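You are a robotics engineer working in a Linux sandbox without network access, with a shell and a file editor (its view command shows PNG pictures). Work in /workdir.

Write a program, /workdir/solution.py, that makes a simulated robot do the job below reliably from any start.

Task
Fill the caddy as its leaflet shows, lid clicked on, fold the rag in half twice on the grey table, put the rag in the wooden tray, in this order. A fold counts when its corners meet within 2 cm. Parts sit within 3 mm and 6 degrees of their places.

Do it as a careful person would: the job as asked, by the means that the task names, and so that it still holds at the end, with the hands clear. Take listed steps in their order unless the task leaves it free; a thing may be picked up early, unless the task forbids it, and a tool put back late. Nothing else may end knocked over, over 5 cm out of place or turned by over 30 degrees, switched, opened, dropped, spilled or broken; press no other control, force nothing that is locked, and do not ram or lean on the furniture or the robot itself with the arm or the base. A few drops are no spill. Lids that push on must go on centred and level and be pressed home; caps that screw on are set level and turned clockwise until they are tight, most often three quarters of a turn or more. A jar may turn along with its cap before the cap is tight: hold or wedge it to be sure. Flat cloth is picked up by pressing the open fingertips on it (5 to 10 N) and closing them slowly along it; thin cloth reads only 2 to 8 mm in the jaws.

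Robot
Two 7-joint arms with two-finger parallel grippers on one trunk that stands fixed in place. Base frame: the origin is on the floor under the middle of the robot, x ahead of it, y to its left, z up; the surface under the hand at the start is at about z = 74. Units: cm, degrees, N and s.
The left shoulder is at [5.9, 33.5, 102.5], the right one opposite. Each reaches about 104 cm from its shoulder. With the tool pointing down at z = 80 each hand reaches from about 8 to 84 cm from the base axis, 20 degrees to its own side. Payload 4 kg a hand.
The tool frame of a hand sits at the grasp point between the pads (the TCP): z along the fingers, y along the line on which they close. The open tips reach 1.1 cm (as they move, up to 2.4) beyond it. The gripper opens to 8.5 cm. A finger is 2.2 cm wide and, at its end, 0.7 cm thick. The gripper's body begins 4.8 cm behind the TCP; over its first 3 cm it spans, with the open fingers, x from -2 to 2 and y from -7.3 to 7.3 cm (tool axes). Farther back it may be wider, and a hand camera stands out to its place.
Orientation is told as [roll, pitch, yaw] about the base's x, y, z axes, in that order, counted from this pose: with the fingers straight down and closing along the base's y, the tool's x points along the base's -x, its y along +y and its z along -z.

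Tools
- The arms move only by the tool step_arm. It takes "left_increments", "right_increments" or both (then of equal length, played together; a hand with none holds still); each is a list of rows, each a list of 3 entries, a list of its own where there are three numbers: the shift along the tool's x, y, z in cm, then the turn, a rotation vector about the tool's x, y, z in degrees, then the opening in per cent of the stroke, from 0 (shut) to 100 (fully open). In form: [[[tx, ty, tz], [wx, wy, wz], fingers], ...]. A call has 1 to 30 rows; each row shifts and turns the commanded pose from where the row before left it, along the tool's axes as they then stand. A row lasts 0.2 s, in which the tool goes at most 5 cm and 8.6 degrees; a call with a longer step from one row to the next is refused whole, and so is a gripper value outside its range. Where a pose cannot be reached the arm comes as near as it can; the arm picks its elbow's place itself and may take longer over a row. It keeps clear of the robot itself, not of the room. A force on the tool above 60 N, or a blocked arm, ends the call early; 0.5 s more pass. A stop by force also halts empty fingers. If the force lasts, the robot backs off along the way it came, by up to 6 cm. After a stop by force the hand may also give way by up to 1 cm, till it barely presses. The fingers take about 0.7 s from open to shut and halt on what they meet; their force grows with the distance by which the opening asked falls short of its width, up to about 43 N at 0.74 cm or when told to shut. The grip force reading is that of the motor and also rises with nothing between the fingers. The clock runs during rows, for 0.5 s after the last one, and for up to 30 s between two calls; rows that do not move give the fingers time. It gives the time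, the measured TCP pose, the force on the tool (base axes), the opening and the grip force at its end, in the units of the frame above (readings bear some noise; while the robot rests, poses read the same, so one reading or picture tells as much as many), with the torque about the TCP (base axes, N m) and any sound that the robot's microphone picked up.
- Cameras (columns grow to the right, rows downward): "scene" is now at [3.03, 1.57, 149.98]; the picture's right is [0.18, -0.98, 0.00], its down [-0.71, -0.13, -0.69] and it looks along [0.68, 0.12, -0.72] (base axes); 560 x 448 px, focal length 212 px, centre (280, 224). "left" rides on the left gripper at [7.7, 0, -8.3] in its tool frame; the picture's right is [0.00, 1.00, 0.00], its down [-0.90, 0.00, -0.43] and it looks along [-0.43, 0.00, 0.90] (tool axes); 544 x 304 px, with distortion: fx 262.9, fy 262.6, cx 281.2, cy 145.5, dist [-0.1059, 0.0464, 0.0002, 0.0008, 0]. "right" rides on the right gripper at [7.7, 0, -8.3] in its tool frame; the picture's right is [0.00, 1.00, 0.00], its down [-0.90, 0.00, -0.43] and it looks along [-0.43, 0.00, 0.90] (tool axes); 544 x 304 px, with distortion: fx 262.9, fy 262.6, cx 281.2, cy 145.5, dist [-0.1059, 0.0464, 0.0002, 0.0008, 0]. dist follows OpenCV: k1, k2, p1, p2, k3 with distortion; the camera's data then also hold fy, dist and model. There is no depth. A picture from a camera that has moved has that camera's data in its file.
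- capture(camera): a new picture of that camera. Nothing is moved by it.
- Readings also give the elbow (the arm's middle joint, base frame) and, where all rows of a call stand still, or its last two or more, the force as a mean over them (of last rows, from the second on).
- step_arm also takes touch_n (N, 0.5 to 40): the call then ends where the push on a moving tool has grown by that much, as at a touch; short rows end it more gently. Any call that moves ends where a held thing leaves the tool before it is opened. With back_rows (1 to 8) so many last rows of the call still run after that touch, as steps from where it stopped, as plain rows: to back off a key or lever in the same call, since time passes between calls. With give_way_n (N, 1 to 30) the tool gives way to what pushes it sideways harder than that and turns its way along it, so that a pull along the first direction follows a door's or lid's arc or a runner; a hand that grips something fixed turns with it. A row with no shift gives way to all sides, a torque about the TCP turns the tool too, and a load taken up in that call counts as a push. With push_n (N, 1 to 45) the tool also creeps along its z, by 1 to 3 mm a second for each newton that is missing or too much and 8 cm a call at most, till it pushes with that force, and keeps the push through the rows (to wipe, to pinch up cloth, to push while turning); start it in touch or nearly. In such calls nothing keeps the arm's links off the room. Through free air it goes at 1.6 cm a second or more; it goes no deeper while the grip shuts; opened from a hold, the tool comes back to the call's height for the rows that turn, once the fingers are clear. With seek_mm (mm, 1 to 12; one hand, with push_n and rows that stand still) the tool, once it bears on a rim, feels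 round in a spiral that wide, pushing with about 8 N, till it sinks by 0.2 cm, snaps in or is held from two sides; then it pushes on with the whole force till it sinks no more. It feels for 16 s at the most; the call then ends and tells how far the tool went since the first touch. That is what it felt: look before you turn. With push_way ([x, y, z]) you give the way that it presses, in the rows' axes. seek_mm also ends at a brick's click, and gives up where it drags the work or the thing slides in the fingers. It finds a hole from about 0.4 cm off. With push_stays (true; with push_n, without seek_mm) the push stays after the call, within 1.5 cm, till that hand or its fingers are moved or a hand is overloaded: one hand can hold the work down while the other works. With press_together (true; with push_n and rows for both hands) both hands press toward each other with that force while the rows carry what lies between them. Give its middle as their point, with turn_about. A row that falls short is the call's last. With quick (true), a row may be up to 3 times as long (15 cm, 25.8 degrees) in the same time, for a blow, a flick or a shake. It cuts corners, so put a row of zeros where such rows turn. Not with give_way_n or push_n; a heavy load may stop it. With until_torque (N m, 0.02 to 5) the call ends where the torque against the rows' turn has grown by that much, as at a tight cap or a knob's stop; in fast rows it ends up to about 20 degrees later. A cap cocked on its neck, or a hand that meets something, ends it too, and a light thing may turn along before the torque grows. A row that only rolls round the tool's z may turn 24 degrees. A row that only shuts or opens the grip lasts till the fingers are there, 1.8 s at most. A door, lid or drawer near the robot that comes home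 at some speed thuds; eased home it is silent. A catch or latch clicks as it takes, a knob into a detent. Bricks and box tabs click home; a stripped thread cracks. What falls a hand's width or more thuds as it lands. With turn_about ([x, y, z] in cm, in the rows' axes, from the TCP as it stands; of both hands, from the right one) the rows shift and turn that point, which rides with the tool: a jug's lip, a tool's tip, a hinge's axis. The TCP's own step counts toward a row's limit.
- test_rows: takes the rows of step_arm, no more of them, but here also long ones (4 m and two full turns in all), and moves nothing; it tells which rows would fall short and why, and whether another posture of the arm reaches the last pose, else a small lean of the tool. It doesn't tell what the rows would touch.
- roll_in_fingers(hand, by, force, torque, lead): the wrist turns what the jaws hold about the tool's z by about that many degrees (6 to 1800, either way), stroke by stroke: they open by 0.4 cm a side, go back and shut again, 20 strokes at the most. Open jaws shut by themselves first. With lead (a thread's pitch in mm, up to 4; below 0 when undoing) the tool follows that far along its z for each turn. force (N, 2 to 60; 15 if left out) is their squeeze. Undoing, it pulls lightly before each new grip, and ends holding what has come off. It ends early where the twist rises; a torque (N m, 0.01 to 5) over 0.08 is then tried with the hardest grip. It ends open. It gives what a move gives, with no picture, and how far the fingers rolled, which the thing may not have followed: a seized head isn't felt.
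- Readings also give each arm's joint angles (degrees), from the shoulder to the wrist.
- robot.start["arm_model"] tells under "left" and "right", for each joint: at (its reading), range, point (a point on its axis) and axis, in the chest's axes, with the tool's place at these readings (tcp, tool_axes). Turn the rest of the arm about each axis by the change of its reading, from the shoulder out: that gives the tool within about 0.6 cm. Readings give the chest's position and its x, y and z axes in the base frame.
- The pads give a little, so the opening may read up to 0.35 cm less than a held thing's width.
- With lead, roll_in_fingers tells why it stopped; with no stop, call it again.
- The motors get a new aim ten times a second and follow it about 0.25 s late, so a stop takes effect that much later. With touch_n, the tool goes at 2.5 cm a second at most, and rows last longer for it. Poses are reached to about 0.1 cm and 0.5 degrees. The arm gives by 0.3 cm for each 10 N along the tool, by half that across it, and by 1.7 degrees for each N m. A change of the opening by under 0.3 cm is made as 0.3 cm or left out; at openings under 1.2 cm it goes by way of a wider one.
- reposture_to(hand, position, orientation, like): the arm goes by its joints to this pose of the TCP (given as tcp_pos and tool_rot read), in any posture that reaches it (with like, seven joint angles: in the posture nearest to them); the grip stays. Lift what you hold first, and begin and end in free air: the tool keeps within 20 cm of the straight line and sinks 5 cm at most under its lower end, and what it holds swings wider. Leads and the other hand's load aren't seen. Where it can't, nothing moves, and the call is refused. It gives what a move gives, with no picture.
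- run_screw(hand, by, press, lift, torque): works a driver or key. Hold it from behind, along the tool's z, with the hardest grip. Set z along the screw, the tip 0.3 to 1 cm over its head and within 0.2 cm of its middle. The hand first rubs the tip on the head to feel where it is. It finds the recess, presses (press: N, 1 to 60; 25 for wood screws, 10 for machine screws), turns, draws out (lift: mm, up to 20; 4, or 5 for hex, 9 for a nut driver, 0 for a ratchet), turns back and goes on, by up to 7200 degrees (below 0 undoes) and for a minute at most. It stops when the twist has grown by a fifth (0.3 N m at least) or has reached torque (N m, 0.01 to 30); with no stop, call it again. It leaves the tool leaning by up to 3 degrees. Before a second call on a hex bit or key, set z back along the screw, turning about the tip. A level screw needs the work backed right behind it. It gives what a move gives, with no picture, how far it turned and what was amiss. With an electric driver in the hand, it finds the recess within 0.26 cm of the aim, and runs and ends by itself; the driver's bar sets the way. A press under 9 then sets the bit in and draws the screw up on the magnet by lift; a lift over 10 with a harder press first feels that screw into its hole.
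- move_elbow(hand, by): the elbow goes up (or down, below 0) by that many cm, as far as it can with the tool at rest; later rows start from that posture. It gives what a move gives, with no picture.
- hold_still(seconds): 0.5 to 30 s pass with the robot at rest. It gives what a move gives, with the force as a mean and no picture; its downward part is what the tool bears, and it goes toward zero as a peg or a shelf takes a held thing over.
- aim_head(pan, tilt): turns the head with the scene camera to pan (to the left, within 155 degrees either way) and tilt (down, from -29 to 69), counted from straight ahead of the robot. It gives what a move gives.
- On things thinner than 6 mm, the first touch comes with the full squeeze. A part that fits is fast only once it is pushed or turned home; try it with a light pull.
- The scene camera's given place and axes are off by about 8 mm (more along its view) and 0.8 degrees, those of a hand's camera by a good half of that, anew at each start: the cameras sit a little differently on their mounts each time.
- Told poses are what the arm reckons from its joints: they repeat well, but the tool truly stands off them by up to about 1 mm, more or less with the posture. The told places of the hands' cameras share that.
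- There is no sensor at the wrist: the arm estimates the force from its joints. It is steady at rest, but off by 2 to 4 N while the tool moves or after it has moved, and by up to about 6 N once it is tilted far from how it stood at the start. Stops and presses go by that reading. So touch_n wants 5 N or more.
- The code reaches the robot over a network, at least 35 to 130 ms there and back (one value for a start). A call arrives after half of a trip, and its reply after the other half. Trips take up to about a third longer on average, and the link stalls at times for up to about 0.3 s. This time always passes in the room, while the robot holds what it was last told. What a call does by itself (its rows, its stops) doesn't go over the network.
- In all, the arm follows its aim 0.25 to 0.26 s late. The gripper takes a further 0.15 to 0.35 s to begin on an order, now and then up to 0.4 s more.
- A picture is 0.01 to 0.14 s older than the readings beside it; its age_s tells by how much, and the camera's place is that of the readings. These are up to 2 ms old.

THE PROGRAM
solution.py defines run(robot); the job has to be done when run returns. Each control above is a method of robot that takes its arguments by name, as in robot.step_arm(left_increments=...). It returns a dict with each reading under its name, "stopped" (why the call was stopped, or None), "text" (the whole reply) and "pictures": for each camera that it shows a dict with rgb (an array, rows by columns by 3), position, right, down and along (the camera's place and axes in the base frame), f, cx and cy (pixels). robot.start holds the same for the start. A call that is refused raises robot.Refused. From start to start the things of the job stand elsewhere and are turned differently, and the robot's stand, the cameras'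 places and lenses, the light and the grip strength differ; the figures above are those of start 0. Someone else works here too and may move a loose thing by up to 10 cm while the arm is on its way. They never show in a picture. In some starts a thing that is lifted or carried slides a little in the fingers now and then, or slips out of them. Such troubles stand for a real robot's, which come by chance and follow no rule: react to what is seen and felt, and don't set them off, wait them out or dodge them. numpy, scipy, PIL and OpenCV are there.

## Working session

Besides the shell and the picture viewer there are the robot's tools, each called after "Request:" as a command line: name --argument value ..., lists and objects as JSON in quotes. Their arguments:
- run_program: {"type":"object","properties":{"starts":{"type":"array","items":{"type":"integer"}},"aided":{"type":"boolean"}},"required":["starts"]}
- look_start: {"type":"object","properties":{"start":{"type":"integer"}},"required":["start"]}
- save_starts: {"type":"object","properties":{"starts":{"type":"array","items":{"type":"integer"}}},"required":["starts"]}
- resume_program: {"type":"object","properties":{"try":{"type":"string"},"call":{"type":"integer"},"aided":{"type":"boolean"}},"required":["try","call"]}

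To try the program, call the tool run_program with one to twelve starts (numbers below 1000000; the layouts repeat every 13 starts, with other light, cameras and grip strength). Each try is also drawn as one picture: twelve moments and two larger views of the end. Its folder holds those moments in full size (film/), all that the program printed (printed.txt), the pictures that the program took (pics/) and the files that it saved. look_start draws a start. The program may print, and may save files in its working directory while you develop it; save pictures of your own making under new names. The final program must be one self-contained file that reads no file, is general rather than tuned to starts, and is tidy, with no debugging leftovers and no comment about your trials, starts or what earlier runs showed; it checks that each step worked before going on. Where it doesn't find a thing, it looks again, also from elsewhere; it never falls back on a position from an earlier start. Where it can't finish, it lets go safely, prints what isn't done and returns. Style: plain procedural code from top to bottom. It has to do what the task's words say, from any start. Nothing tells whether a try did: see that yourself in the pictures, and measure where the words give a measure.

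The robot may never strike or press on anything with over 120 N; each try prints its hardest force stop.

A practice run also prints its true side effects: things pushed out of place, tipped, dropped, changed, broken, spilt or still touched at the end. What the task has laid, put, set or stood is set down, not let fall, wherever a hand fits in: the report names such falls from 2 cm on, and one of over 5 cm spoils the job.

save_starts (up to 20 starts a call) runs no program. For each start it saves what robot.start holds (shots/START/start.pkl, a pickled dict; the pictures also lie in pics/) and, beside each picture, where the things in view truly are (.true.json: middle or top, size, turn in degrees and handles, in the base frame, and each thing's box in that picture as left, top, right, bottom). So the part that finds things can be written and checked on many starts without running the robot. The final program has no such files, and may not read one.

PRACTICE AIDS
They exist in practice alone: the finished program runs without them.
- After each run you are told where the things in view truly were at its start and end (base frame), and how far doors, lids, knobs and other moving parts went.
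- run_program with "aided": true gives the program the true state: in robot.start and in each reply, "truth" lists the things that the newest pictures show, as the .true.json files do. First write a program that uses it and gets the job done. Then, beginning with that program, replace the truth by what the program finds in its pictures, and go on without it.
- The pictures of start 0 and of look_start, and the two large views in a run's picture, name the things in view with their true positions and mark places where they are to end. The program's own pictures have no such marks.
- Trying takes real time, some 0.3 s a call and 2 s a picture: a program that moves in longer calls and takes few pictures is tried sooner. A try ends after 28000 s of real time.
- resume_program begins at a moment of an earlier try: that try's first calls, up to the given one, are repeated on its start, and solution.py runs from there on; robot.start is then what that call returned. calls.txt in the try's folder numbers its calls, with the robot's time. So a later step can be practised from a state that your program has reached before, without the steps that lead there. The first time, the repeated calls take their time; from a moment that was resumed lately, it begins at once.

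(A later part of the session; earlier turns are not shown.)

```bash
cd /workdir && cat src/e_caddy.py
```

```text
# ---------------------------------------------------------------- filling the caddy

# In the leaflet's order. Heights are over a part's foot; the place is its foot's, in the axes of its base,
# whose rim stands that much higher. The label and the bristles point the leaflet's way at the caddy's yaw.
PARTS = {
    'jar': {'width': 5.0, 'opening': 7.5, 'tips': 3.3, 'top': 6.0, 'base': 'caddy', 'place': (-5, 2, 1), 'rim': 1.8},
    'lid': {'width': 5.2, 'opening': 7.2, 'tips': 0.35, 'top': 1.4, 'base': 'jar', 'place': (0, 0, 5.1), 'rim': 1.0},
    'damper': {'width': 4.2, 'opening': 6.2, 'tips': 1.6, 'top': 3.4, 'base': 'caddy', 'place': (5, 2, 1), 'rim': 1.3},
    'brush': {'width': 1.4, 'opening': 3.4, 'tips': -0.1, 'top': 1.4, 'base': 'caddy', 'place': (0, -3.4, 1.9), 'rim': 0.9},
}
KEYED = ('jar', 'brush')
HOVER = 12.0
SIGHT = CAMERA + 14 * about(Y, -8.5) @ Z    # where the camera sees a place past a held part, in tool axes


def place_of(name):
    base = state['pose'][PARTS[name]['base']]
    return np.r_[placed(PARTS[name]['place'], base), base[3:]]


def obstacles(but):
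    """Upright cylinders (x, y, radius, top) round the things and round the leaflet behind the rag."""
    posts = [(state['middle'][0] + x, state['middle'][1] + y, 3, TABLE + top)
             for x, top in ((19, 8), (22, 17), (25, 27), (30, 27)) for y in range(-21, 22, 3)]
    for name in set(state['pose']) - set(but):
        pose = state['pose'][name]
        if name == 'caddy':
            plate = [(x, y, 3, 1) for x in np.linspace(-7, 7, 5) for y in (-3, 3)]
            raised = [(-5, 2, 3.25, 2.8), (5, 2, 2.8, 2.2), (-6, -3.4, 1.9, 2.8), (3, -3.4, 1.9, 2.8)]
            posts += [(*placed([x, y, 0], pose)[:2], radius, TABLE + top) for x, y, radius, top in plate + raised]
        elif name in ('brush', 'rest'):
            posts += [(*placed([x, 0, 0], pose)[:2], 1.8, pose[2] + 1.4) for x in np.linspace(-6, 6, 7)]
        elif name in PARTS:
            posts.append((*pose[:2], PARTS[name]['width'] / 2, pose[2] + PARTS[name]['top']))
    return np.array(posts)


def clearance(position, axes, opening, posts):
    """The least gap between the right hand at that pose and the obstacles."""
    tip, side = tip_length(opening), opening / 2
    layers = [(1.1, side, tip), (1.1, side + 0.9, tip), (1.3, side + 1.5, tip - 1.5), (1.5, side + 2.6, tip - 3),
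              (2, 3.5, -4.2), (2, 7.3, -4.2), (5, 6, -12), (6, 6, -22)]
    hand = [(x, y, z) for deep, wide, z in layers for x in (-deep, 0, deep) for y in (-wide, wide)]
    hand += [(x, y, -5.3) for x in (5.2, 10.2) for y in (-5.3, -1.8, 1.8, 5.3)]
    points = (position + np.array(hand) @ axes.T)[:, None]
    beside = np.linalg.norm(points[..., :2] - posts[:, :2], axis=2) - posts[:, 2]
    return np.maximum(beside, points[..., 2] - posts[:, 3]).min()


def hold_point(name, pose, pitch):
    """Where the fingers meet a part that stands at that pose."""
    return np.r_[pose[:2], max(pose[2] + PARTS[name]['tips'], TABLE + 0.1) + 1.1 * abs(np.sin(np.radians(pitch))) + 0.5]


def grasp_pose(name, point, yaw, pitch):
    """The tool pose that holds a part at that point."""
    axes = pointing(yaw, pitch)
    return point - axes[:, 2] * (tip_length(PARTS[name]['width']) - 0.5), axes


def rate_grasp(name, point, yaw, pitch, posts):
    """How good a grasp is: room round the hand counts most, then an easy wrist."""
    position, axes = grasp_pose(name, point, yaw, pitch)
    twist = abs(wrap(yaw - easy_yaw('right', position)))
    lengths = [stretch('right', position + by, axes) for by in (0, 5 * Z, -HOVER * axes[:, 2])]
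    sighting = stretch('right', np.r_[(point - axes @ SIGHT)[:2], position[2]], axes)
    if twist > 155 or min(lengths + [sighting + 1]) < 26 or max(lengths) > 70.5:
        return -np.inf
    return min(clearance(position, axes, PARTS[name]['opening'], posts), 1.8) - twist / 400 - abs(pitch) / 40


def choose_grasp(name):
    """The yaw and pitch with which to take a part, and the yaw with which to set it down."""
    pose, place = state['pose'][name], place_of(name)
    under = ['jar'] if name == 'lid' else []
    on_caddy = ['caddy'] + under if np.linalg.norm((pose - place)[:2]) < 2 else []
    here, there = obstacles([name] + on_caddy + ['rest'] * (name == 'brush')), obstacles([name, 'caddy'] + under)
    turn = place[5] - pose[5] if name in KEYED else 0
    yaws = pose[5] + np.arange(0, 360, 180 if name == 'brush' else 10)
    options = []
    for pitch in (0, 8, -8, 14, -14, 20, -20, 26, 32, 40):
        taking = [rate_grasp(name, hold_point(name, pose, pitch), yaw, pitch, here) for yaw in yaws]
        setting = [rate_grasp(name, hold_point(name, place, pitch), yaw + turn, pitch, there) for yaw in yaws]
        for i, yaw in enumerate(yaws):
            j = i if name in KEYED else int(np.argmax(setting))
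            options.append((taking[i] + setting[j], yaw, pitch, yaws[j] + turn))
    rating, yaw, pitch, last_yaw = max(options)
    note('= plan', name, np.array([rating, yaw % 360, pitch, last_yaw % 360]))  #dbg
    if rating == -np.inf:
        raise Trouble('the ' + name + ' is out of reach')
    return yaw, pitch, last_yaw


def read_label(sides=None):
    """Renews the jar's yaw from its green label, seen from these sides."""
    jar, angles = state['pose']['jar'], np.arange(360)
    outward = np.stack([np.cos(np.radians(angles)), np.sin(np.radians(angles)), 0 * angles], -1)
    votes, easy = np.zeros(360), easy_yaw('right', jar[:3])
    for side in easy + np.array([75, -75]) if sides is None else sides:
        view = look(jar[:3] + 3.5 * Z, easy + np.clip(wrap(side + 180 - easy), -150, 150), 21, -28)
        pose, share = fit([view], SHAPES['jar'], jar, SLIDE, (8, 4, 2))
        note_fit('jar', pose, share, 'label')  #dbg
        if share < 0.5:
            raise Trouble('the jar is not where it was seen')
        wall = pose[:3] + 2.5 * outward + np.linspace(2.4, 4.0, 17)[:, None, None] * Z
        green = np.minimum(is_colour(sample(view, to_pixels(view, wall)), 'green').mean(0) * 3, 1)
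        to_camera = (mount(view)[0] - wall[0]) * [1, 1, 0]
        facing = (to_camera * outward).sum(1) / np.linalg.norm(to_camera, axis=1)
        votes += np.maximum(facing - 0.3, 0) * (2 * green - 1)
    on_label = np.clip((59 - np.abs(wrap(angles - angles[:, None] + 90))) / 6 + 0.5, 0, 1)
    jar[5] = (on_label @ votes).argmax()
    note_fit('jar', jar, (on_label @ votes).max(), 'yaw')  #dbg


def hover_over(name):
    """Brings the open hand over a part, following it if it has been moved; gives the grasp."""
    for _ in range(5):
        known = state['pose'][name].copy()
        yaw, pitch, last_yaw = choose_grasp(name)
        position, axes = grasp_pose(name, hold_point(name, known, pitch), yaw, pitch)
        travel(position - HOVER * axes[:, 2], axes, PARTS[name]['opening'])
        if not measure(capture('right'), name):
            survey([name], [])
        elif np.linalg.norm((state['pose'][name] - known)[:2]) < 1:
            return yaw + wrap(state['pose'][name][5] - known[5]), pitch, last_yaw
        if name == 'jar':
            read_label()
    raise Trouble('the ' + name + ' cannot be measured')


def take(name, position, axes):
    """Grips a part with the tool at that pose and lifts it a little."""
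    part = PARTS[name]
    move({'right': [(position - (part['top'] - part['tips'] + 1.5) * axes[:, 2], axes, part['opening'])]})
    for _ in range(2):
        move({'right': [(position, axes, part['opening'])]}, step=0.5, touch_n=8)
        if np.linalg.norm(tool('right')[0] - position) < 0.3:
            break
    else:
        raise Trouble('the fingers met something beside the ' + name)
    jaws(['right'], np.maximum(part['width'] + np.array([0.5, 0, -0.3, -0.9, -1.5, -1.5]), 0.5))
    if abs(width('right') - part['width']) > 0.45:
        raise Trouble('the jaws missed the ' + name)
    state['taken'] = position, axes
    shift('right', 1.2 * Z, step=0.6)


def is_holding():
    return state['taken'] is not None and width('right') > state['opening']['right'] + 0.4


def carry(name, position, axes, foot):
    """Takes the held part close to its place, low over the table till something tall is in its way."""
    start, start_axes = tool('right')
    posts, grip = obstacles([name]), state['opening']['right']
    tall, reach = posts[posts[:, 3] > TABLE + 3.5], 9 if name == 'brush' else 4
    low, high = TABLE + np.array([4.2, 8.6]) - (axes @ foot)[2]
    way = np.linspace(np.r_[start, attitude('right', start, start_axes)],
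                      np.r_[position, attitude('right', position, axes)], 25)
    way = [(np.r_[p[:2], low], about(p[3:6], 1) @ pointing(p[6]), grip) for p in way]
    free = [clearance(p, a, PARTS[name]['width'], posts) > 0.7
            and np.all(np.linalg.norm(p[:2] - tall[:, :2], axis=1) > tall[:, 2] + reach)
            for p, a, _ in way + [(np.r_[place_of(name)[:2], low], axes, grip)]]
    if all(free):
        path = [way[0], way[-1]]
    else:
        last = way[max(free.index(False) - 1, 0)]
        path = ([way[0], last] if free[0] else []) + [(np.r_[p[:2], high], a, grip) for p, a, _ in (last, way[-1])]
    move({'right': path}, step=2.5)
    if not is_holding():
        raise Trouble('the ' + name + ' has slipped out')


def renew_seated():
    for name in state['seated']:
        state['pose'][name] = place_of(name)


def find_base(view, name):
    """Renews the pose of a part's base and of what sits on it; tells whether it stands where it stood."""
    base = PARTS[name]['base']
    known = state['pose'][base].copy()
    if not measure(view, base, 0.3):
        raise Trouble('the ' + base + ' is not where it was seen')
    if base == 'caddy':
        renew_seated()
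    return np.linalg.norm((state['pose'][base] - known)[:2]) < 1


def held_foot(view, name, foot):
    """Where the held part's foot is, in tool axes, now that it may have slid in the fingers."""
    position, axes = tool('right')
    guess = np.r_[position + axes @ foot, 0, 0, place_of(name)[5]]
    tries = [(sunk, (6, 3, 2)) for sunk in np.arange(-0.5, 2.1, 0.5)] + [(0, (20, 10, 5, 3, 2))]
    held, share = max((fit([view], SHAPES[name], guess - np.r_[sunk * Z, 0, 0, 0], np.eye(6)[:3] * 0.5, reaches)
                       for sunk, reaches in tries), key=lambda found: found[1])
    note_fit(name, held, share, 'held', guess)  #dbg
    return axes.T @ (held[:3] - position) if share > 0.3 else foot


def line_up(name, foot, last_yaw, pitch):
    """Sees the held part and its place in one picture; gives the tool pose that seats the part."""
    planned = place_of(name)[5]
    for _ in range(4):
        axes = pointing(last_yaw + (place_of(name)[5] - planned) * (name in KEYED), pitch)
        carry(name, place_of(name)[:3] - axes @ SIGHT, axes, foot)
        view = capture('right')
        foot = held_foot(view, name, foot)
        if find_base(view, name):
            axes = pointing(last_yaw + (place_of(name)[5] - planned) * (name in KEYED), pitch)
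            return place_of(name)[:3] - axes @ foot, axes, foot
    raise Trouble('the caddy cannot be measured')


def is_on_rim(name, foot):
    position, axes = tool('right')
    return (position + axes @ foot)[2] > place_of(name)[2] + 0.15 + PARTS[name]['rim'] / 2


def set_down(name, foot, last_yaw, pitch):
    """Lowers the held part into its place, feeling for it if it bears on the rim, and lets go."""
    part, grip = PARTS[name], state['opening']['right']
    for _ in range(3):
        position, axes, foot = line_up(name, foot, last_yaw, pitch)
        move({'right': [(np.r_[position[:2], tool('right')[0][2]], axes, grip)]}, step=2)
        move({'right': [(position + (part['rim'] + 0.8) * Z, axes, grip)]}, step=2)
        for _ in range(3):
            move({'right': [(position - 0.8 * Z, axes, grip)]}, step=0.25, touch_n=6)
            note('= touch', name, tool('right')[0] - position, state['reply']['right_wrist_force'], state['snapped'])  #dbg
            if not is_on_rim(name, foot) or state['reply']['right_wrist_force'][2] > 4:
                break
        if is_on_rim(name, foot):
            foot = held_foot(capture('right'), name, foot)
        if is_on_rim(name, foot):
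            jaws(['right'], [grip] * 5, push_n=10, seek_mm=5, push_way=(axes.T @ -Z).tolist())
            note('= SEEK', name, tool('right')[0] - position, state['reply']['stopped'])  #dbg
        if not is_on_rim(name, foot):
            jaws(['right'], part['width'] + np.array([0, 1.2, 1.2, 1.2]))
            state['taken'], state['pose'][name] = None, place_of(name)
            shift('right', (part['top'] - part['tips'] + 1.5) * Z, step=1.5)
            return
        shift('right', 2 * Z, step=1)
    raise Trouble('the ' + name + ' does not go into its place')


def press_lid():
    """Presses the lid home with the shut fingertips; tells whether it has clicked."""
    top = state['pose']['lid'][:3] + PARTS['lid']['top'] * Z
    position, axes = within_reach('right', top, pointing(attitude('right', *tool('right'))[3]))
    move({'right': [(position + 2 * Z, axes, 0)] * 4 + [(position + 0.8 * Z, axes, 0)]}, step=1)
    for force in (25, 40):
        jaws(['right'], [0] * 10, push_n=force)
        note('= press', force, tool('right')[0] - position, state['snapped'])  #dbg
        if state['snapped']:
            break
    shift('right', 3 * Z, step=1.5)
    return state['snapped']


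def is_in_place(name):
    """Looks at a part that was set down, together with its base."""
    position, axes = tool('right')
    travel(hold_point(name, place_of(name), 0) - (HOVER + 3.5) * axes[:, 2], axes, STROKE)
    view = capture('right')
    if not (measure(view, name, 0.35) and (name == 'lid' or find_base(view, name))):
        return False
    if name == 'jar':
        read_label(state['pose']['caddy'][5] - 90 + np.array([-45, 45]))
    error = state['pose'][name] - place_of(name)
    note('= check', name, error[:3], wrap(error[5]).round(1))  #dbg
    turned_right = name not in KEYED or abs(wrap(error[5])) < 3.5
    return np.linalg.norm(error[:2]) < (0.2 if name == 'brush' else 0.45) and abs(error[2]) < 0.7 and turned_right


def lower_and_open():
    """Lowers a part that is in the jaws till it bears, opens them and draws the hand back."""
    if is_holding():
        shift('right', (TABLE + 1 - tool('right')[0][2]) * Z, step=0.4, touch_n=6)
    state['taken'] = None
    jaws(['right'], [min(max(state['opening']['right'], width('right') + 2), STROKE)] * 4)
    shift('right', -5 * tool('right')[1][:, 2] + 2 * Z, step=1.5)


def put_back(name):
    """Frees the hand after a trouble; a part that is still held goes back to where it was taken."""
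    if is_holding():
        (position, axes), (here, axes_here), grip = state['taken'], tool('right'), state['opening']['right']
        level = max(here[2], position[2]) + 4
        try:
            move({'right': [(np.r_[here[:2], level], axes_here, grip), (np.r_[position[:2], level], axes, grip)]}, step=2)
        except Trouble as trouble:
            print('On the way back:', trouble)
    if state['taken']:
        state['pose'][name] = np.r_[flat(tool('right')[0]), state['pose'][name][3:]]
    lower_and_open()


def stand_up(name, middle, top):
    """Grips a tipped part across its axis, turns it toward upright and sets it down where there is most room."""
    tilt, posts = np.degrees(np.arccos(top[2])), obstacles([name])
    point, options = np.r_[middle[:2], max(middle[2], TABLE + 1.8)], []
    for yaw, way in ((bearing(top) + 180, 1), (bearing(top), -1)):
        for pitch in range(-24, 65, 8):
            last_pitch = np.clip(pitch + way * tilt, -24, 64)
            undone = np.interp(tilt - abs(last_pitch - pitch), [0, 30, 90, 115, 180], [0, 1.5, 2, 4, 6])
            options += [(rate_grasp(name, point, yaw + askew, pitch, posts) - undone - abs(askew) / 20,
                         yaw + askew, pitch, last_pitch) for askew in (0, -12, 12, -25, 25)]
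    rating, yaw, pitch, last_pitch = max(options)
    if rating == -np.inf:
        raise Trouble('the tipped ' + name + ' is out of reach')
    spot = max((state['middle'] + [x, y, BODIES[name]['half']] for x in range(-4, 17, 2) for y in range(-36, -25, 2)),
               key=lambda p: np.min(np.linalg.norm(p[:2] - posts[:, :2], axis=1) - posts[:, 2] - posts[:, 3] / 3))
    last_yaw = max(easy_yaw('right', spot) + np.r_[-130:-50:10, 60:140:10],
                   key=lambda yaw: rate_grasp(name, spot, yaw, last_pitch, posts))
    note('= stand', name, np.array([rating, yaw % 360, pitch, last_yaw, last_pitch]), spot)  #dbg
    position, axes = grasp_pose(name, point, yaw, pitch)
    travel(*within_reach('right', point + 11 * Z, pointing(yaw)), PARTS[name]['opening'])
    take(name, position, axes)
    grip = state['opening']['right']
    move({'right': [(position + 5 * Z, axes, grip),
                    (*within_reach('right', point + 7 * Z, pointing(yaw)), grip),
                    (*within_reach('right', flat(spot) + 9 * Z, pointing(last_yaw)), grip),
                    (*grasp_pose(name, spot + 4 * Z, last_yaw, last_pitch), grip)]}, step=3)
    state['pose'][name][:3] = flat(spot)
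    lower_and_open()
    travel(*within_reach('right', spot + 14 * Z, pointing(last_yaw)))


def likely_places(name):
    """Where a round part may be: where it was last known, then wherever its colours show on the table."""
    yield flat(state['pose'][name])
    for rough, _ in spots(next(lookout_pictures([])), BODIES[name]['patch'] + (2.3,), state['middle'] + [6, -30, 0], 40):
        yield rough[:3]


def recover(name):
    """Finds a round part again after a trouble and, if it has tipped over, stands it up."""
    body = BODIES[name]
    for _ in range(5):
        for near in likely_places(name):
            views = [look(near + 3 * Z, easy_yaw('right', near) + twist, 32, -15) for twist in (120, 0, -120)]
            pose = search(views, name, near, 13)
            if (pose is not None and settle(views, name, pose)[1] > 0.5
                    and looks_like_top(views, body, pose + np.r_[body['half'] * Z, 0, 0, 0], 1) > -0.04):
                state['pose'][name] = pose
                return
            found = find_tipped(views, name, near)
            if found is not None:
                break
        else:
            raise Trouble('the ' + name + ' cannot be found')
        state['pose'][name][:3] = found[0] - body['half'] * Z
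        stand_up(name, *found)
    raise Trouble('the ' + name + ' does not stand')


def find_caddy_again():
    caddy = state['pose']['caddy'][:3]
    travel(PARKED['right'], pointing(180))
    unwind('right', PARKED['right'])
    if not measure(look(caddy, easy_yaw('right', caddy), 40, 10), 'caddy', 0.4):
        survey(['caddy'], [])
    renew_seated()


def install(name):
    """Moves a part to its place in the caddy, trying again till it is seen to sit there."""
    troubled = False
    for _ in range(7):
        try:
            if troubled:
                find_caddy_again()
            if troubled and name in BODIES:
                recover(name)
            troubled = False
            if name == 'jar':
                read_label()
            yaw, pitch, last_yaw = hover_over(name)
            position, axes = grasp_pose(name, hold_point(name, state['pose'][name], pitch), yaw, pitch)
            take(name, position, axes)
            set_down(name, axes.T @ (state['pose'][name][:3] - position), last_yaw, pitch)
            clicked = name != 'lid' or press_lid()
            if is_in_place(name) and clicked:
                state['seated'].append(name)
                return
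        except Trouble as trouble:
            print('Trying again:', trouble)
            troubled = True
            put_back(name)
    raise Trouble('the ' + name + ' is not in its place')


def fill_caddy():
    for _ in range(3):
        views = []
        survey(['caddy'], views)
        if calibrate(views[:2]):
            break
    else:
        raise Trouble('the camera cannot be set by the caddy')
    survey(PARTS, views)
    state['pose']['rest'] = state['pose']['brush'].copy()
    for name in PARTS:
        install(name)
```

```bash
cd /workdir && cat src/f_rag.py
```

```text
# ---------------------------------------------------------------- finding the rag, the table's edge and the tray

PARKED = {'left': np.array([22.0, 27, 102]), 'right': np.array([40.0, -42, 108])}
IN_PLACE = np.zeros(6)


def rag_rim(view, centre, half, height=0.1):
    """The rim of the largest broad, blue patch within that square, taken to lie at that height over the table."""
    rgb, grid = from_above(view, centre, half, height)
    blue, blueness = is_colour(rgb, 'blue'), (rgb[..., 2] - rgb[..., 0]) / (rgb[..., 2] + rgb[..., 0] + 20)
    mask = (blue & (blueness > 0.45 * np.percentile(np.r_[blueness[blue], 0], 70))).astype(np.uint8)
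    mask &= cv2.dilate(cv2.erode(mask, np.ones((11, 11))), np.ones((21, 21)))
    if mask.sum() * CELL ** 2 < 20:
        raise Trouble('the rag cannot be seen')
    contours = cv2.findContours(mask, cv2.RETR_EXTERNAL, cv2.CHAIN_APPROX_NONE)[0]
    columns, rows = max(contours, key=cv2.contourArea)[:, 0].T
    return grid[rows, columns]


def farthest(rim, way):
    """The point of a rim that lies farthest that way, on the table."""
    return flat(rim[np.argsort(rim @ way)[-3:]].mean(0))


def rectangle(rim):
    """The yaw of the least rectangle round a rim, its sides (ahead and across) and the share of it that is filled."""
    points = rim[:, :2].astype(np.float32)
    yaw = (cv2.minAreaRect(points)[2] + 45) % 90 - 45
    sides = np.ptp(rim @ about(Z, yaw), axis=0)[:2]
    return yaw, sides, cv2.contourArea(points) / max(sides.prod(), 1)


def corners_of(rim):
    """The corners of a rim: near left, near right, far right, far left."""
    turn = about(Z, rectangle(rim)[0])
    return np.array([farthest(rim, turn @ [x, y, 0]) for x, y in ((-1, 1), (-1, -1), (1, -1), (1, 1))])


def table_edge(view, corners):
    """The x of the table's front edge: where it first gets darker, from the rag toward the robot."""
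    rgb, grid = from_above(view, (corners[0] + corners[1]) / 2, 14, 0)
    light = np.where(is_colour(rgb, 'blue'), np.nan, rgb[..., 2])
    rise, xs = np.median(np.nan_to_num(light[:, 2:] - light[:, :-2]), 0), grid[0, 1:-1, 0]
    peak = np.flatnonzero((rise >= 0.5 * rise.max()) & (rise >= np.roll(rise, 1)))[-1]
    near = np.abs(xs - xs[peak]) < 0.5
    return np.average(xs[near], weights=np.abs(rise[near]) + 1e-6)


def find_rag_roughly():
    """Notes the middle of the spread rag, turning the head till it shows whole."""
    for pan, tilt in ((0, 50), (25, 50), (-25, 50), (0, 35), (0, 65)):
        try:
            rim = rag_rim(capture('scene'), [55, 5], 45)
            if rectangle(rim)[2] > 0.7 and rectangle(rim)[1].min() > 22:
                state['middle'] = corners_of(rim).mean(0)
                return
        except Trouble as trouble:
            print('Looking again:', trouble)
        state['reply'] = state['robot'].aim_head(pan=pan, tilt=tilt)
    raise Trouble('the rag cannot be found')


def look_with_left(target, yaw):
    position, axes = within_reach('left', flat(target), pointing(yaw, 10), CAMERA + 48 * about(Y, -15.5) @ Z)
    move({'left': [(position, axes, STROKE)]})
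    return capture('left')


def find_tray(view):
    """Looks for the tray on the left of the rag: in that picture, then with the left hand from several sides."""
    centre = state['middle'] + 35 * Y
    for yaw in (None, 180, 140, 220):
        views = [view if yaw is None else look_with_left(centre, yaw)]
        pose = search(views, 'tray', centre, 18)
        if pose is not None and settle(views, 'tray', pose)[1] > 0.7:
            state['pose']['tray'] = pose
            return
    raise Trouble('the tray cannot be found')


def find_spread_rag():
    """The spread rag's corners and its shape; also notes the table's edge and the tray.

    It is seen from two opposite sides, so that what is left of the right camera's mounting error cancels.
    Its rim then gives the scene camera's mounting error.
    """
    jaws(['right'], [STROKE] * 3)
    for off_centre in (8, 6, 10):
        views = [look(state['middle'] - off_centre * about(Z, yaw) @ X, yaw, 55) for yaw in (90, 270)]
        rims = [rag_rim(view, state['middle'], 35) for view in views]
        first, second = [corners_of(rim) for rim in rims]
        corners = (first + second) / 2
        state['middle'] = corners.mean(0)
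        note('= two', (first - second)[:, :2].ravel(), [table_edge(view, corners) for view in views])  #dbg
        if rectangle(rims[0])[2] > 0.8 and np.abs(first - second).max() < 1.6:
            break
    else:
        raise Trouble('the rag does not lie spread out')
    state['edge'] = np.mean([table_edge(view, corners) for view in views])
    unwind('right', PARKED['right'])
    view, shape = capture('scene'), {'rim': rims[0] + (corners - first).mean(0), 'contrast': (-1, 0, 1)}
    for reach in (12, 6, 3, 2):
        pairs, fix = match(view, shape, IN_PLACE, reach)[0], state['fix']['scene']
        state['fix']['scene'] = fix + solve(lambda s: misses(pairs, IN_PLACE, fix + s), np.full(6, 0.8), reach / 2)
    note_rag('spread', corners, match(view, shape, IN_PLACE, 2)[1])  #dbg
    find_tray(views[0])
    return corners, shape


def find_corner(near, turn):
    """Where the outermost edges meet at the folded rag's near right corner; turn's x points to its first fold."""
    rim = rag_rim(capture('scene'), near, 8, 0.3)
    across, back, _ = ((rim - farthest(rim, turn @ [-1, 1, 0])) @ turn).T
    end, side = (np.abs(across - 3.25) < 1.75) & (-back < across), (np.abs(back + 3.25) < 1.25) & (-back > across)
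    if not (end.any() and side.any()):
        raise Trouble('the corner of the rag cannot be seen')
    return turn @ [(rim[side] @ turn[:, 0]).mean(), (rim[end] @ turn[:, 1]).mean(), TABLE]


# ---------------------------------------------------------------- holding the rag

OVERHANG = 3.0      # how far corners are laid out over the table's edge
SCOOP_AT = 1.65     # how far off that edge the right hand takes them
SCOOP_IN = 1.6      # and how far in from their side
LOOSE = 2.4         # the opening that lets cloth go


def at_tips(hand, point, axes, opening=0):
    """A goal for move, given by the place of the shut fingertips."""
    return (*within_reach(hand, point, axes), opening)


def tips(hand):
    position, axes = tool(hand)
    return position + axes @ SHUT_TIPS


def sideways(lean):
    """Axes for the right hand, leaned so that its fingers point left and close one over the other."""
    return about(X, lean) @ pointing(180)


def on_pad(point, axes, opening, asked=None):
    """A goal for move that has the lower finger's tip at that point while the jaws stand at that opening."""
    upward = axes[:, 1] * np.sign(axes[2, 1])
    return point - tip_length(opening) * axes[:, 2] + upward * opening / 2, axes, opening if asked is None else asked


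def has_cloth(hand):
    return 0.1 < width(hand) < 1.5


def hover_on_cloth(points, axes, opening, height):
    """Brings open fingertips to that height over points of the rag."""
    paths = {}
    for hand in points:
        low = points[hand] - axes[hand][:, 2] * tip_length(opening) + 1.1 * np.linalg.norm(axes[hand][:2, 2]) * Z
        paths[hand] = [(low + above * Z, axes[hand], opening) for above in (12, height)]
    move(paths)


def pinch(hand, path, **options):
    """Plays a path that shuts the jaws on cloth, then shuts them fully; tells whether they hold some."""
    try:
        move({hand: path}, **options)
    except Released as stop:
        print('While pinching:', stop)
    jaws([hand], [0] * 3)
    return has_cloth(hand)


def scoop(corner, turn):
    """Takes corners that hang over the table's edge, with one finger under them; gives the hand's lean."""
    for _ in range(3):
        point, lean = np.array([state['edge'] - SCOOP_AT, corner[1] + SCOOP_IN, TABLE]), 45
        while stretch('right', point - 0.5 * Y - sideways(lean) @ SHUT_TIPS, sideways(lean)) < 24.6 and lean > 30:
            lean -= 1
        way_in = [((-0.5, -5, 12), 20), ((-0.5, -4.5, 5), 28), ((-0.3, -4.5, 2), lean - 13), ((-0.2, -4, -3), lean - 9),
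                  ((0, -0.5, -3), lean), ((0, -0.5, -1), lean), ((0, 0, 0), lean)]
        openings = [8, 7, 6, 5, 4, 3, 2.3, 1.6, 1, 0.5, 0, 0]
        goals = [(point + [10, -10, 22], pointing(180), openings[0])]
        goals += [on_pad(point + offset, sideways(angle), openings[0]) for offset, angle in way_in]
        move({'right': goals[:3]})
        move({'right': goals[3:5]}, step=1.5)
        move({'right': goals[5:]}, step=1)
        if pinch('right', [on_pad(point, sideways(lean), *pair) for pair in zip(openings, openings[1:])]):
            return lean
        move({'right': [on_pad(point, sideways(lean), *pair) for pair in zip(openings[:0:-1], openings[-2::-1])]})
        move({'right': goals[::-1]}, step=1.5)
        corner = find_corner(corner, turn)
        note('= SEEK scoop again', corner)  #dbg
    raise Trouble('the jaws miss the corners of the rag')


def carry_rag(stance, stations, step):
    """Leads both hands through the goals that stance gives for each station, and checks that they still hold."""
    goals = [stance(*station) for station in stations]
    move({hand: [goal[hand] for goal in goals] for hand in HANDS}, step)
    if not all(has_cloth(hand) for hand in HANDS):
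        raise Trouble('the rag has slipped out')


def let_go(back, rises):
    """Opens both hands and draws the right hand's lower finger out from under the cloth."""
    point, axes, (left, left_axes) = tips('right'), tool('right')[1], tool('left')
    openings = [0, 0.8, 1.6, LOOSE, LOOSE, LOOSE]
    move({'right': [on_pad(point, axes, now, asked) for now, asked in zip(openings, openings[1:])],
          'left': [(left, left_axes, LOOSE)] * 5})
    move({'right': [on_pad(point + back * out + rise * Z, axes, LOOSE) for out, rise in zip((2.5, 4.5), rises)],
          'left': [(left + rise * Z, left_axes, LOOSE) for rise in (2, 5)]}, step=0.8)


# ---------------------------------------------------------------- folding the rag

FIRST_YAW, SECOND_YAW = 75, 88      # the way from the rag's free sides to its first fold, as each fold is laid
FIRST_TURN, SECOND_TURN = about(Z, FIRST_YAW), about(Z, SECOND_YAW)
ACROSS, AHEAD = SECOND_TURN @ X, SECOND_TURN @ -Y
NEARER = 0.3                        # how much nearer than its middle the rag is pinched, for its halves to hang even


def pinch_sides():
    """Pinches the middles of the spread rag's left and right sides; gives its corners and the two holds."""
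    for _ in range(4):
        corners, shape = find_spread_rag()
        ahead = unit(corners[2:].sum(0) - corners[:2].sum(0))
        left, right = (corners[0] + corners[3]) / 2, (corners[1] + corners[2]) / 2
        askew = 0.18 * (left - right) @ ahead
        points = {'left': left - 2.3 * np.cross(Z, ahead) - (NEARER + askew) * ahead,
                  'right': right + 3 * np.cross(Z, ahead) - (NEARER - askew) * ahead}
        yaws = {'left': bearing(ahead) + 90, 'right': bearing(ahead) + 270}
        for hand, y in zip(HANDS, (20, -22)):
            unwind(hand, np.array([45.0, y, 100]), yaws[hand])
        axes = {hand: pointing(yaws[hand]) for hand in HANDS}
        hover_on_cloth(points, axes, 4.5, 1)
        still_there = match(capture('scene'), shape, IN_PLACE, 2)[1]
        note('= still there', still_there)  #dbg
        if still_there > 0.35:
            jaws(HANDS, [4.5] * 4, push_n=7)
            jaws(HANDS, np.r_[np.linspace(4.5, 0, 12), 0, 0], push_n=7)
            if all(has_cloth(hand) for hand in HANDS):
                return corners, points, axes
            jaws(HANDS, np.linspace(0.5, 4.5, 12), push_n=3)
        move({hand: [(tool(hand)[0] + 15 * Z, axes[hand], 4.5)] for hand in HANDS})
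        unwind('left', PARKED['left'])
    raise Trouble('the rag cannot be pinched')


def fold_once():
    """Lifts the rag by its middle line, so that it hangs doubled, and draws it flat over the table's edge.

    It ends pointing away from the robot, with its left corners over the edge and the left hand still on the fold.
    """
    corners, points, axes = pinch_sides()
    ahead = unit(corners[2:].sum(0) - corners[:2].sum(0))
    depth, breadth = np.linalg.norm(corners[3] - corners[0]), np.linalg.norm(corners[1] - corners[0])
    middle, yaw, edge = corners.mean(0) - NEARER * ahead, bearing(ahead), state['edge']
    corner = np.array([edge - OVERHANG, min(5, middle[1] + 8), TABLE])
    x, y, _ = end = corner + FIRST_TURN @ [depth / 2 - 1.5, -breadth / 2, 0]

    def stance(x, y, height, heading, lean):
        swing = about(Z, heading - yaw)
        leans = {'left': about(np.cross(Z, ahead), lean), 'right': np.eye(3)}
        return {hand: at_tips(hand, [x, y, TABLE + height] + swing @ (points[hand] - middle),
                              swing @ leans[hand] @ axes[hand]) for hand in HANDS}

    carry_rag(stance, [(middle[0] - 4, middle[1], 9, yaw, 0), (edge - 2.7, y - 9, depth / 2 + 1, 0, 0)], 3)
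    peek('hang', np.eye(3), np.r_[edge, 0, TABLE])  #dbg
    carry_rag(stance, [(edge - 2.7, y - 9, 11, 0, 0), (edge + 7, y - 9, 9, 0.3 * FIRST_YAW, 0),
                       (edge + 13, y - 7.5, 7.5, 0.7 * FIRST_YAW, 4.5),
                       (*(end - 4 * FIRST_TURN @ X)[:2], 4.5, FIRST_YAW, 10.5), (x, y, 1.2, FIRST_YAW, 15)], 2)
    jaws(['right'], [LOOSE] * 3)
    shift('right', 3 * Z, step=1)
    shift('right', np.array([-6, -8, 12]))
    seen = find_corner(corner, FIRST_TURN)
    note_fold('once', FIRST_TURN, seen, corner)  #dbg
    if np.linalg.norm(seen - corner) > 3:
        raise Trouble('the first fold has come out askew')
    state['corner'], state['quarter'] = seen, np.array([breadth, depth]) / 2


def check_folded(near):
    """Checks that the rag about there is a quarter of its size, with the head or else the left hand; gives its corners."""
    for yaw in (None, 180, 150):
        try:
            rim = rag_rim(capture('scene') if yaw is None else look_with_left(near, yaw), near, 18, 0.6)
        except Trouble as trouble:
            print('Looking again:', trouble)
            continue
        _, sides, filled = rectangle(rim)
        note_fold('FOLD', SECOND_TURN, corners_of(rim)[1], near - [9, 7.5, 0], rectangle(rim))  #dbg
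        if np.abs(sides - state['quarter'] - 0.3).max() < 2.5 and filled > 0.8:
            return corners_of(rim)
    raise Trouble('the folds have come out uneven')


def fold_again():
    """Lifts the doubled rag by its near end, draws its tail onto the table and lays the held end on the tail's end."""
    lean = scoop(state['corner'], FIRST_TURN)
    origin = np.array([state['edge'], min(state['corner'][1] - 1, state['pose']['tray'][1] - 32), TABLE])
    apart = about(Z, SECOND_YAW - FIRST_YAW) @ (flat(tips('left')) - flat(tips('right'))) - 0.4 * ACROSS
    out = max(-10, BENCH + 0.5 - state['edge'])

    def stance(forward, aside, height, lean, left_lean, left_rise, pitch=0, yaw=SECOND_YAW):
        point = origin + forward * AHEAD + aside * ACROSS + height * Z
        left_axes = about(Z, yaw) @ about(X, -left_lean) @ about(Y, 12) @ pointing(90)
        return {'right': at_tips('right', point, about(Y, pitch) @ sideways(lean)),
                'left': at_tips('left', point + about(Z, yaw - SECOND_YAW) @ apart + left_rise * Z, left_axes)}

    forward, aside = (tips('right') - origin) @ AHEAD, (tips('right') - origin) @ ACROSS
    carry_rag(stance, [(forward, aside, 3, lean, 0, 0, 0, FIRST_YAW), (forward + 1, aside, 14, 40, 5, 0.4, 5, FIRST_YAW),
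                       (-2, 0, 30, 30, 10, 0.4, 15), (out, 0, 36, 30, 10, 0.4, 20)], 3)
    wait(1)
    peek('top', SECOND_TURN, origin)  #dbg
    carry_rag(stance, [(out, 0, 22, 30, 10, 0.4, 20)], 2.5)
    peek('low', SECOND_TURN, origin)  #dbg
    carry_rag(stance, [(1, 0, 18, 30, 5, 0.4, 12), (11, 0, 15, 30, 0, 0.4, 4), (23.5, 0, 15, 30, 0, 0.4)], 2.5)
    note('= X elbow', state['reply']['right_elbow'], state['reply']['left_elbow'])  #dbg
    if state['reply']['right_elbow'][1] > -18:
        state['reply'] = state['robot'].move_elbow(hand='right', by=20)
    tail = find_corner(origin + 5 * AHEAD, SECOND_TURN)
    note_fold('tail', SECOND_TURN, tail, origin)  #dbg
    forward, aside = (tail - origin) @ AHEAD + 0.25, 0.85 * (tail - origin) @ ACROSS + SCOOP_IN + 1.25
    carry_rag(stance, [(forward + 14.5, 0.2 * aside, 14.2, 33, 0, 0), (forward + 10, 0.5 * aside, 11.8, 37, 2, 0),
                       (forward + 6, 0.8 * aside, 7.8, 40, 4, 0.3), (forward + 3.2, aside, 3.5, lean, 5, 0.8)], 1.5)
    carry_rag(stance, [(forward + 1.7, aside, 1.9, lean, 5, 1.2), (forward + 0.8, aside, 1.6, lean, 5, 1.2),
                       (forward + 0.8, aside, 1.2, lean, 5, 0.8)], 0.7)
    let_go(-Y, (0.3, 3))
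    move({'right': [at_tips('right', tips('right') + [8, -8, 14], pointing(180), LOOSE)],
          'left': [(tool('left')[0] + [8, 0, 14], pointing(90 + SECOND_YAW), LOOSE)]})
    unwind('right', PARKED['right'])
    state['folded'] = check_folded(tail + np.r_[state['quarter'] / 2, 0])


# ---------------------------------------------------------------- putting the rag in the tray

def slide_to_edge():
    """Presses on the folded rag and slides it till its corners hang over the table's edge; gives their place."""
    corner, axes = state['folded'][1], pointing(90 + SECOND_YAW)
    y = min(state['corner'][1] - 0.5, state['pose']['tray'][1] - 29)
    goal = np.array([state['edge'] - OVERHANG - 0.2, y, TABLE])
    for _ in range(3):
        point = np.r_[max(corner[0] + 5, state['edge'] + 2.5), corner[1] + 6.5, TABLE]
        move({'left': [(point + height * Z, axes, 7.7) for height in (10, 2.3)]})
        jaws(['left'], [7.7] * 10, push_n=5)
        try:
            shift('left', goal - corner, step=0.6, push_n=5)
        except Released as stop:
            print('While sliding:', stop)
        shift('left', 14 * Z)
        corner = find_corner(goal, SECOND_TURN) + 0.2 * AHEAD + 0.5 * ACROSS
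        note_fold('slid', SECOND_TURN, corner, goal)  #dbg
        if np.all(np.abs(corner - goal)[:2] < [1.1, 2]):
            return np.r_[goal[0], corner[1:]]
    raise Trouble("the rag does not slide to the table's edge")


def pinch_fold(point, axes):
    """Gathers the folded rag's far fold into the left jaws, against a finger that stays where it is."""
    for _ in range(3):
        hover_on_cloth({'left': point}, {'left': axes}, 5, 1.5)
        jaws(['left'], [5] * 8, push_n=6)
        path = [(tool('left')[0] - AHEAD * (5 - opening) / 2, axes, opening - 0.4)
                for opening in np.r_[np.linspace(5, 0.6, 12), 0.6, 0.6]]
        if pinch('left', path, push_n=6):
            return
        point = point - AHEAD
    raise Trouble('the jaws miss the fold of the rag')


def check_in_tray():
    for yaw in (180, 150, 210):
        view = look_with_left(state['pose']['tray'], yaw)
        measure(view, 'tray')
        tray = state['pose']['tray']
        rim = (rag_rim(view, tray, 22, 1.2) - tray[:3]) @ about(Z, tray[5])
        note_fold('TRAY', SECOND_TURN, tray[:3], tray[:3], rectangle(rim), rim.min(0)[:2], rim.max(0)[:2])  #dbg
        inside = np.all(np.abs(rim[:, :2]) < SHAPES['tray']['pieces'][0].max(0)[:2])
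        if inside and np.abs(np.sort(rectangle(rim)[1]) - np.sort(state['quarter'])).max() < 3.5:
            return
    raise Trouble('the rag does not lie folded in the tray')


def put_in_tray():
    """Carries the folded rag by its corners and by its far fold, and draws it down into the tray."""
    corner, length = slide_to_edge(), np.linalg.norm(state['folded'][2] - state['folded'][1])
    point, axes = corner + (length - 1) * AHEAD + 2.6 * ACROSS, about(AHEAD, -8) @ pointing(180 + SECOND_YAW)
    move({'left': [(point + 10 * ACROSS + 20 * Z, pointing(180 + SECOND_YAW), 5)]})
    lean = scoop(corner + 0.3 * Y, SECOND_TURN)
    pinch_fold(point, axes)
    start = flat(tips('right'))
    apart = flat(tips('left')) - start - 0.8 * AHEAD

    def stance(point, height, lean, left_lean):
        return {'right': at_tips('right', point + height * Z, sideways(lean)),
                'left': at_tips('left', point + height * Z + apart, about(X, left_lean) @ axes)}

    carry_rag(stance, [(start, 3, lean, 0), (start + [2, 5, 0], 10, 45, 5), (start + [6, 9, 0], 19, 40, 10)], 2.5)
    measure(capture('scene'), 'tray', 0.3)
    note_fold('lifted', SECOND_TURN, corner, corner)  #dbg
    goal = flat(state['pose']['tray']) - 7.4 * AHEAD - 3.9 * ACROSS
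    carry_rag(stance, [(goal + 13.4 * ACROSS, 19, 55, 20), (goal + 13.4 * ACROSS, 14, 60, 20),
                       (goal + 10 * ACROSS, 10, 55, 20), (goal + 4 * ACROSS, 5, 45, 15), (goal, 1.7, 35, 10)], 2)
    let_go(-0.7 * unit(tool('right')[1][:, 2] * [1, 1, 0]), (1.5, 5))
    move({'right': [at_tips('right', tips('right') + [0, -17, 13], sideways(20), LOOSE)],
          'left': [(tool('left')[0] + 14 * Z, tool('left')[1], LOOSE)]})
    unwind('right', PARKED['right'])
    check_in_tray()
```

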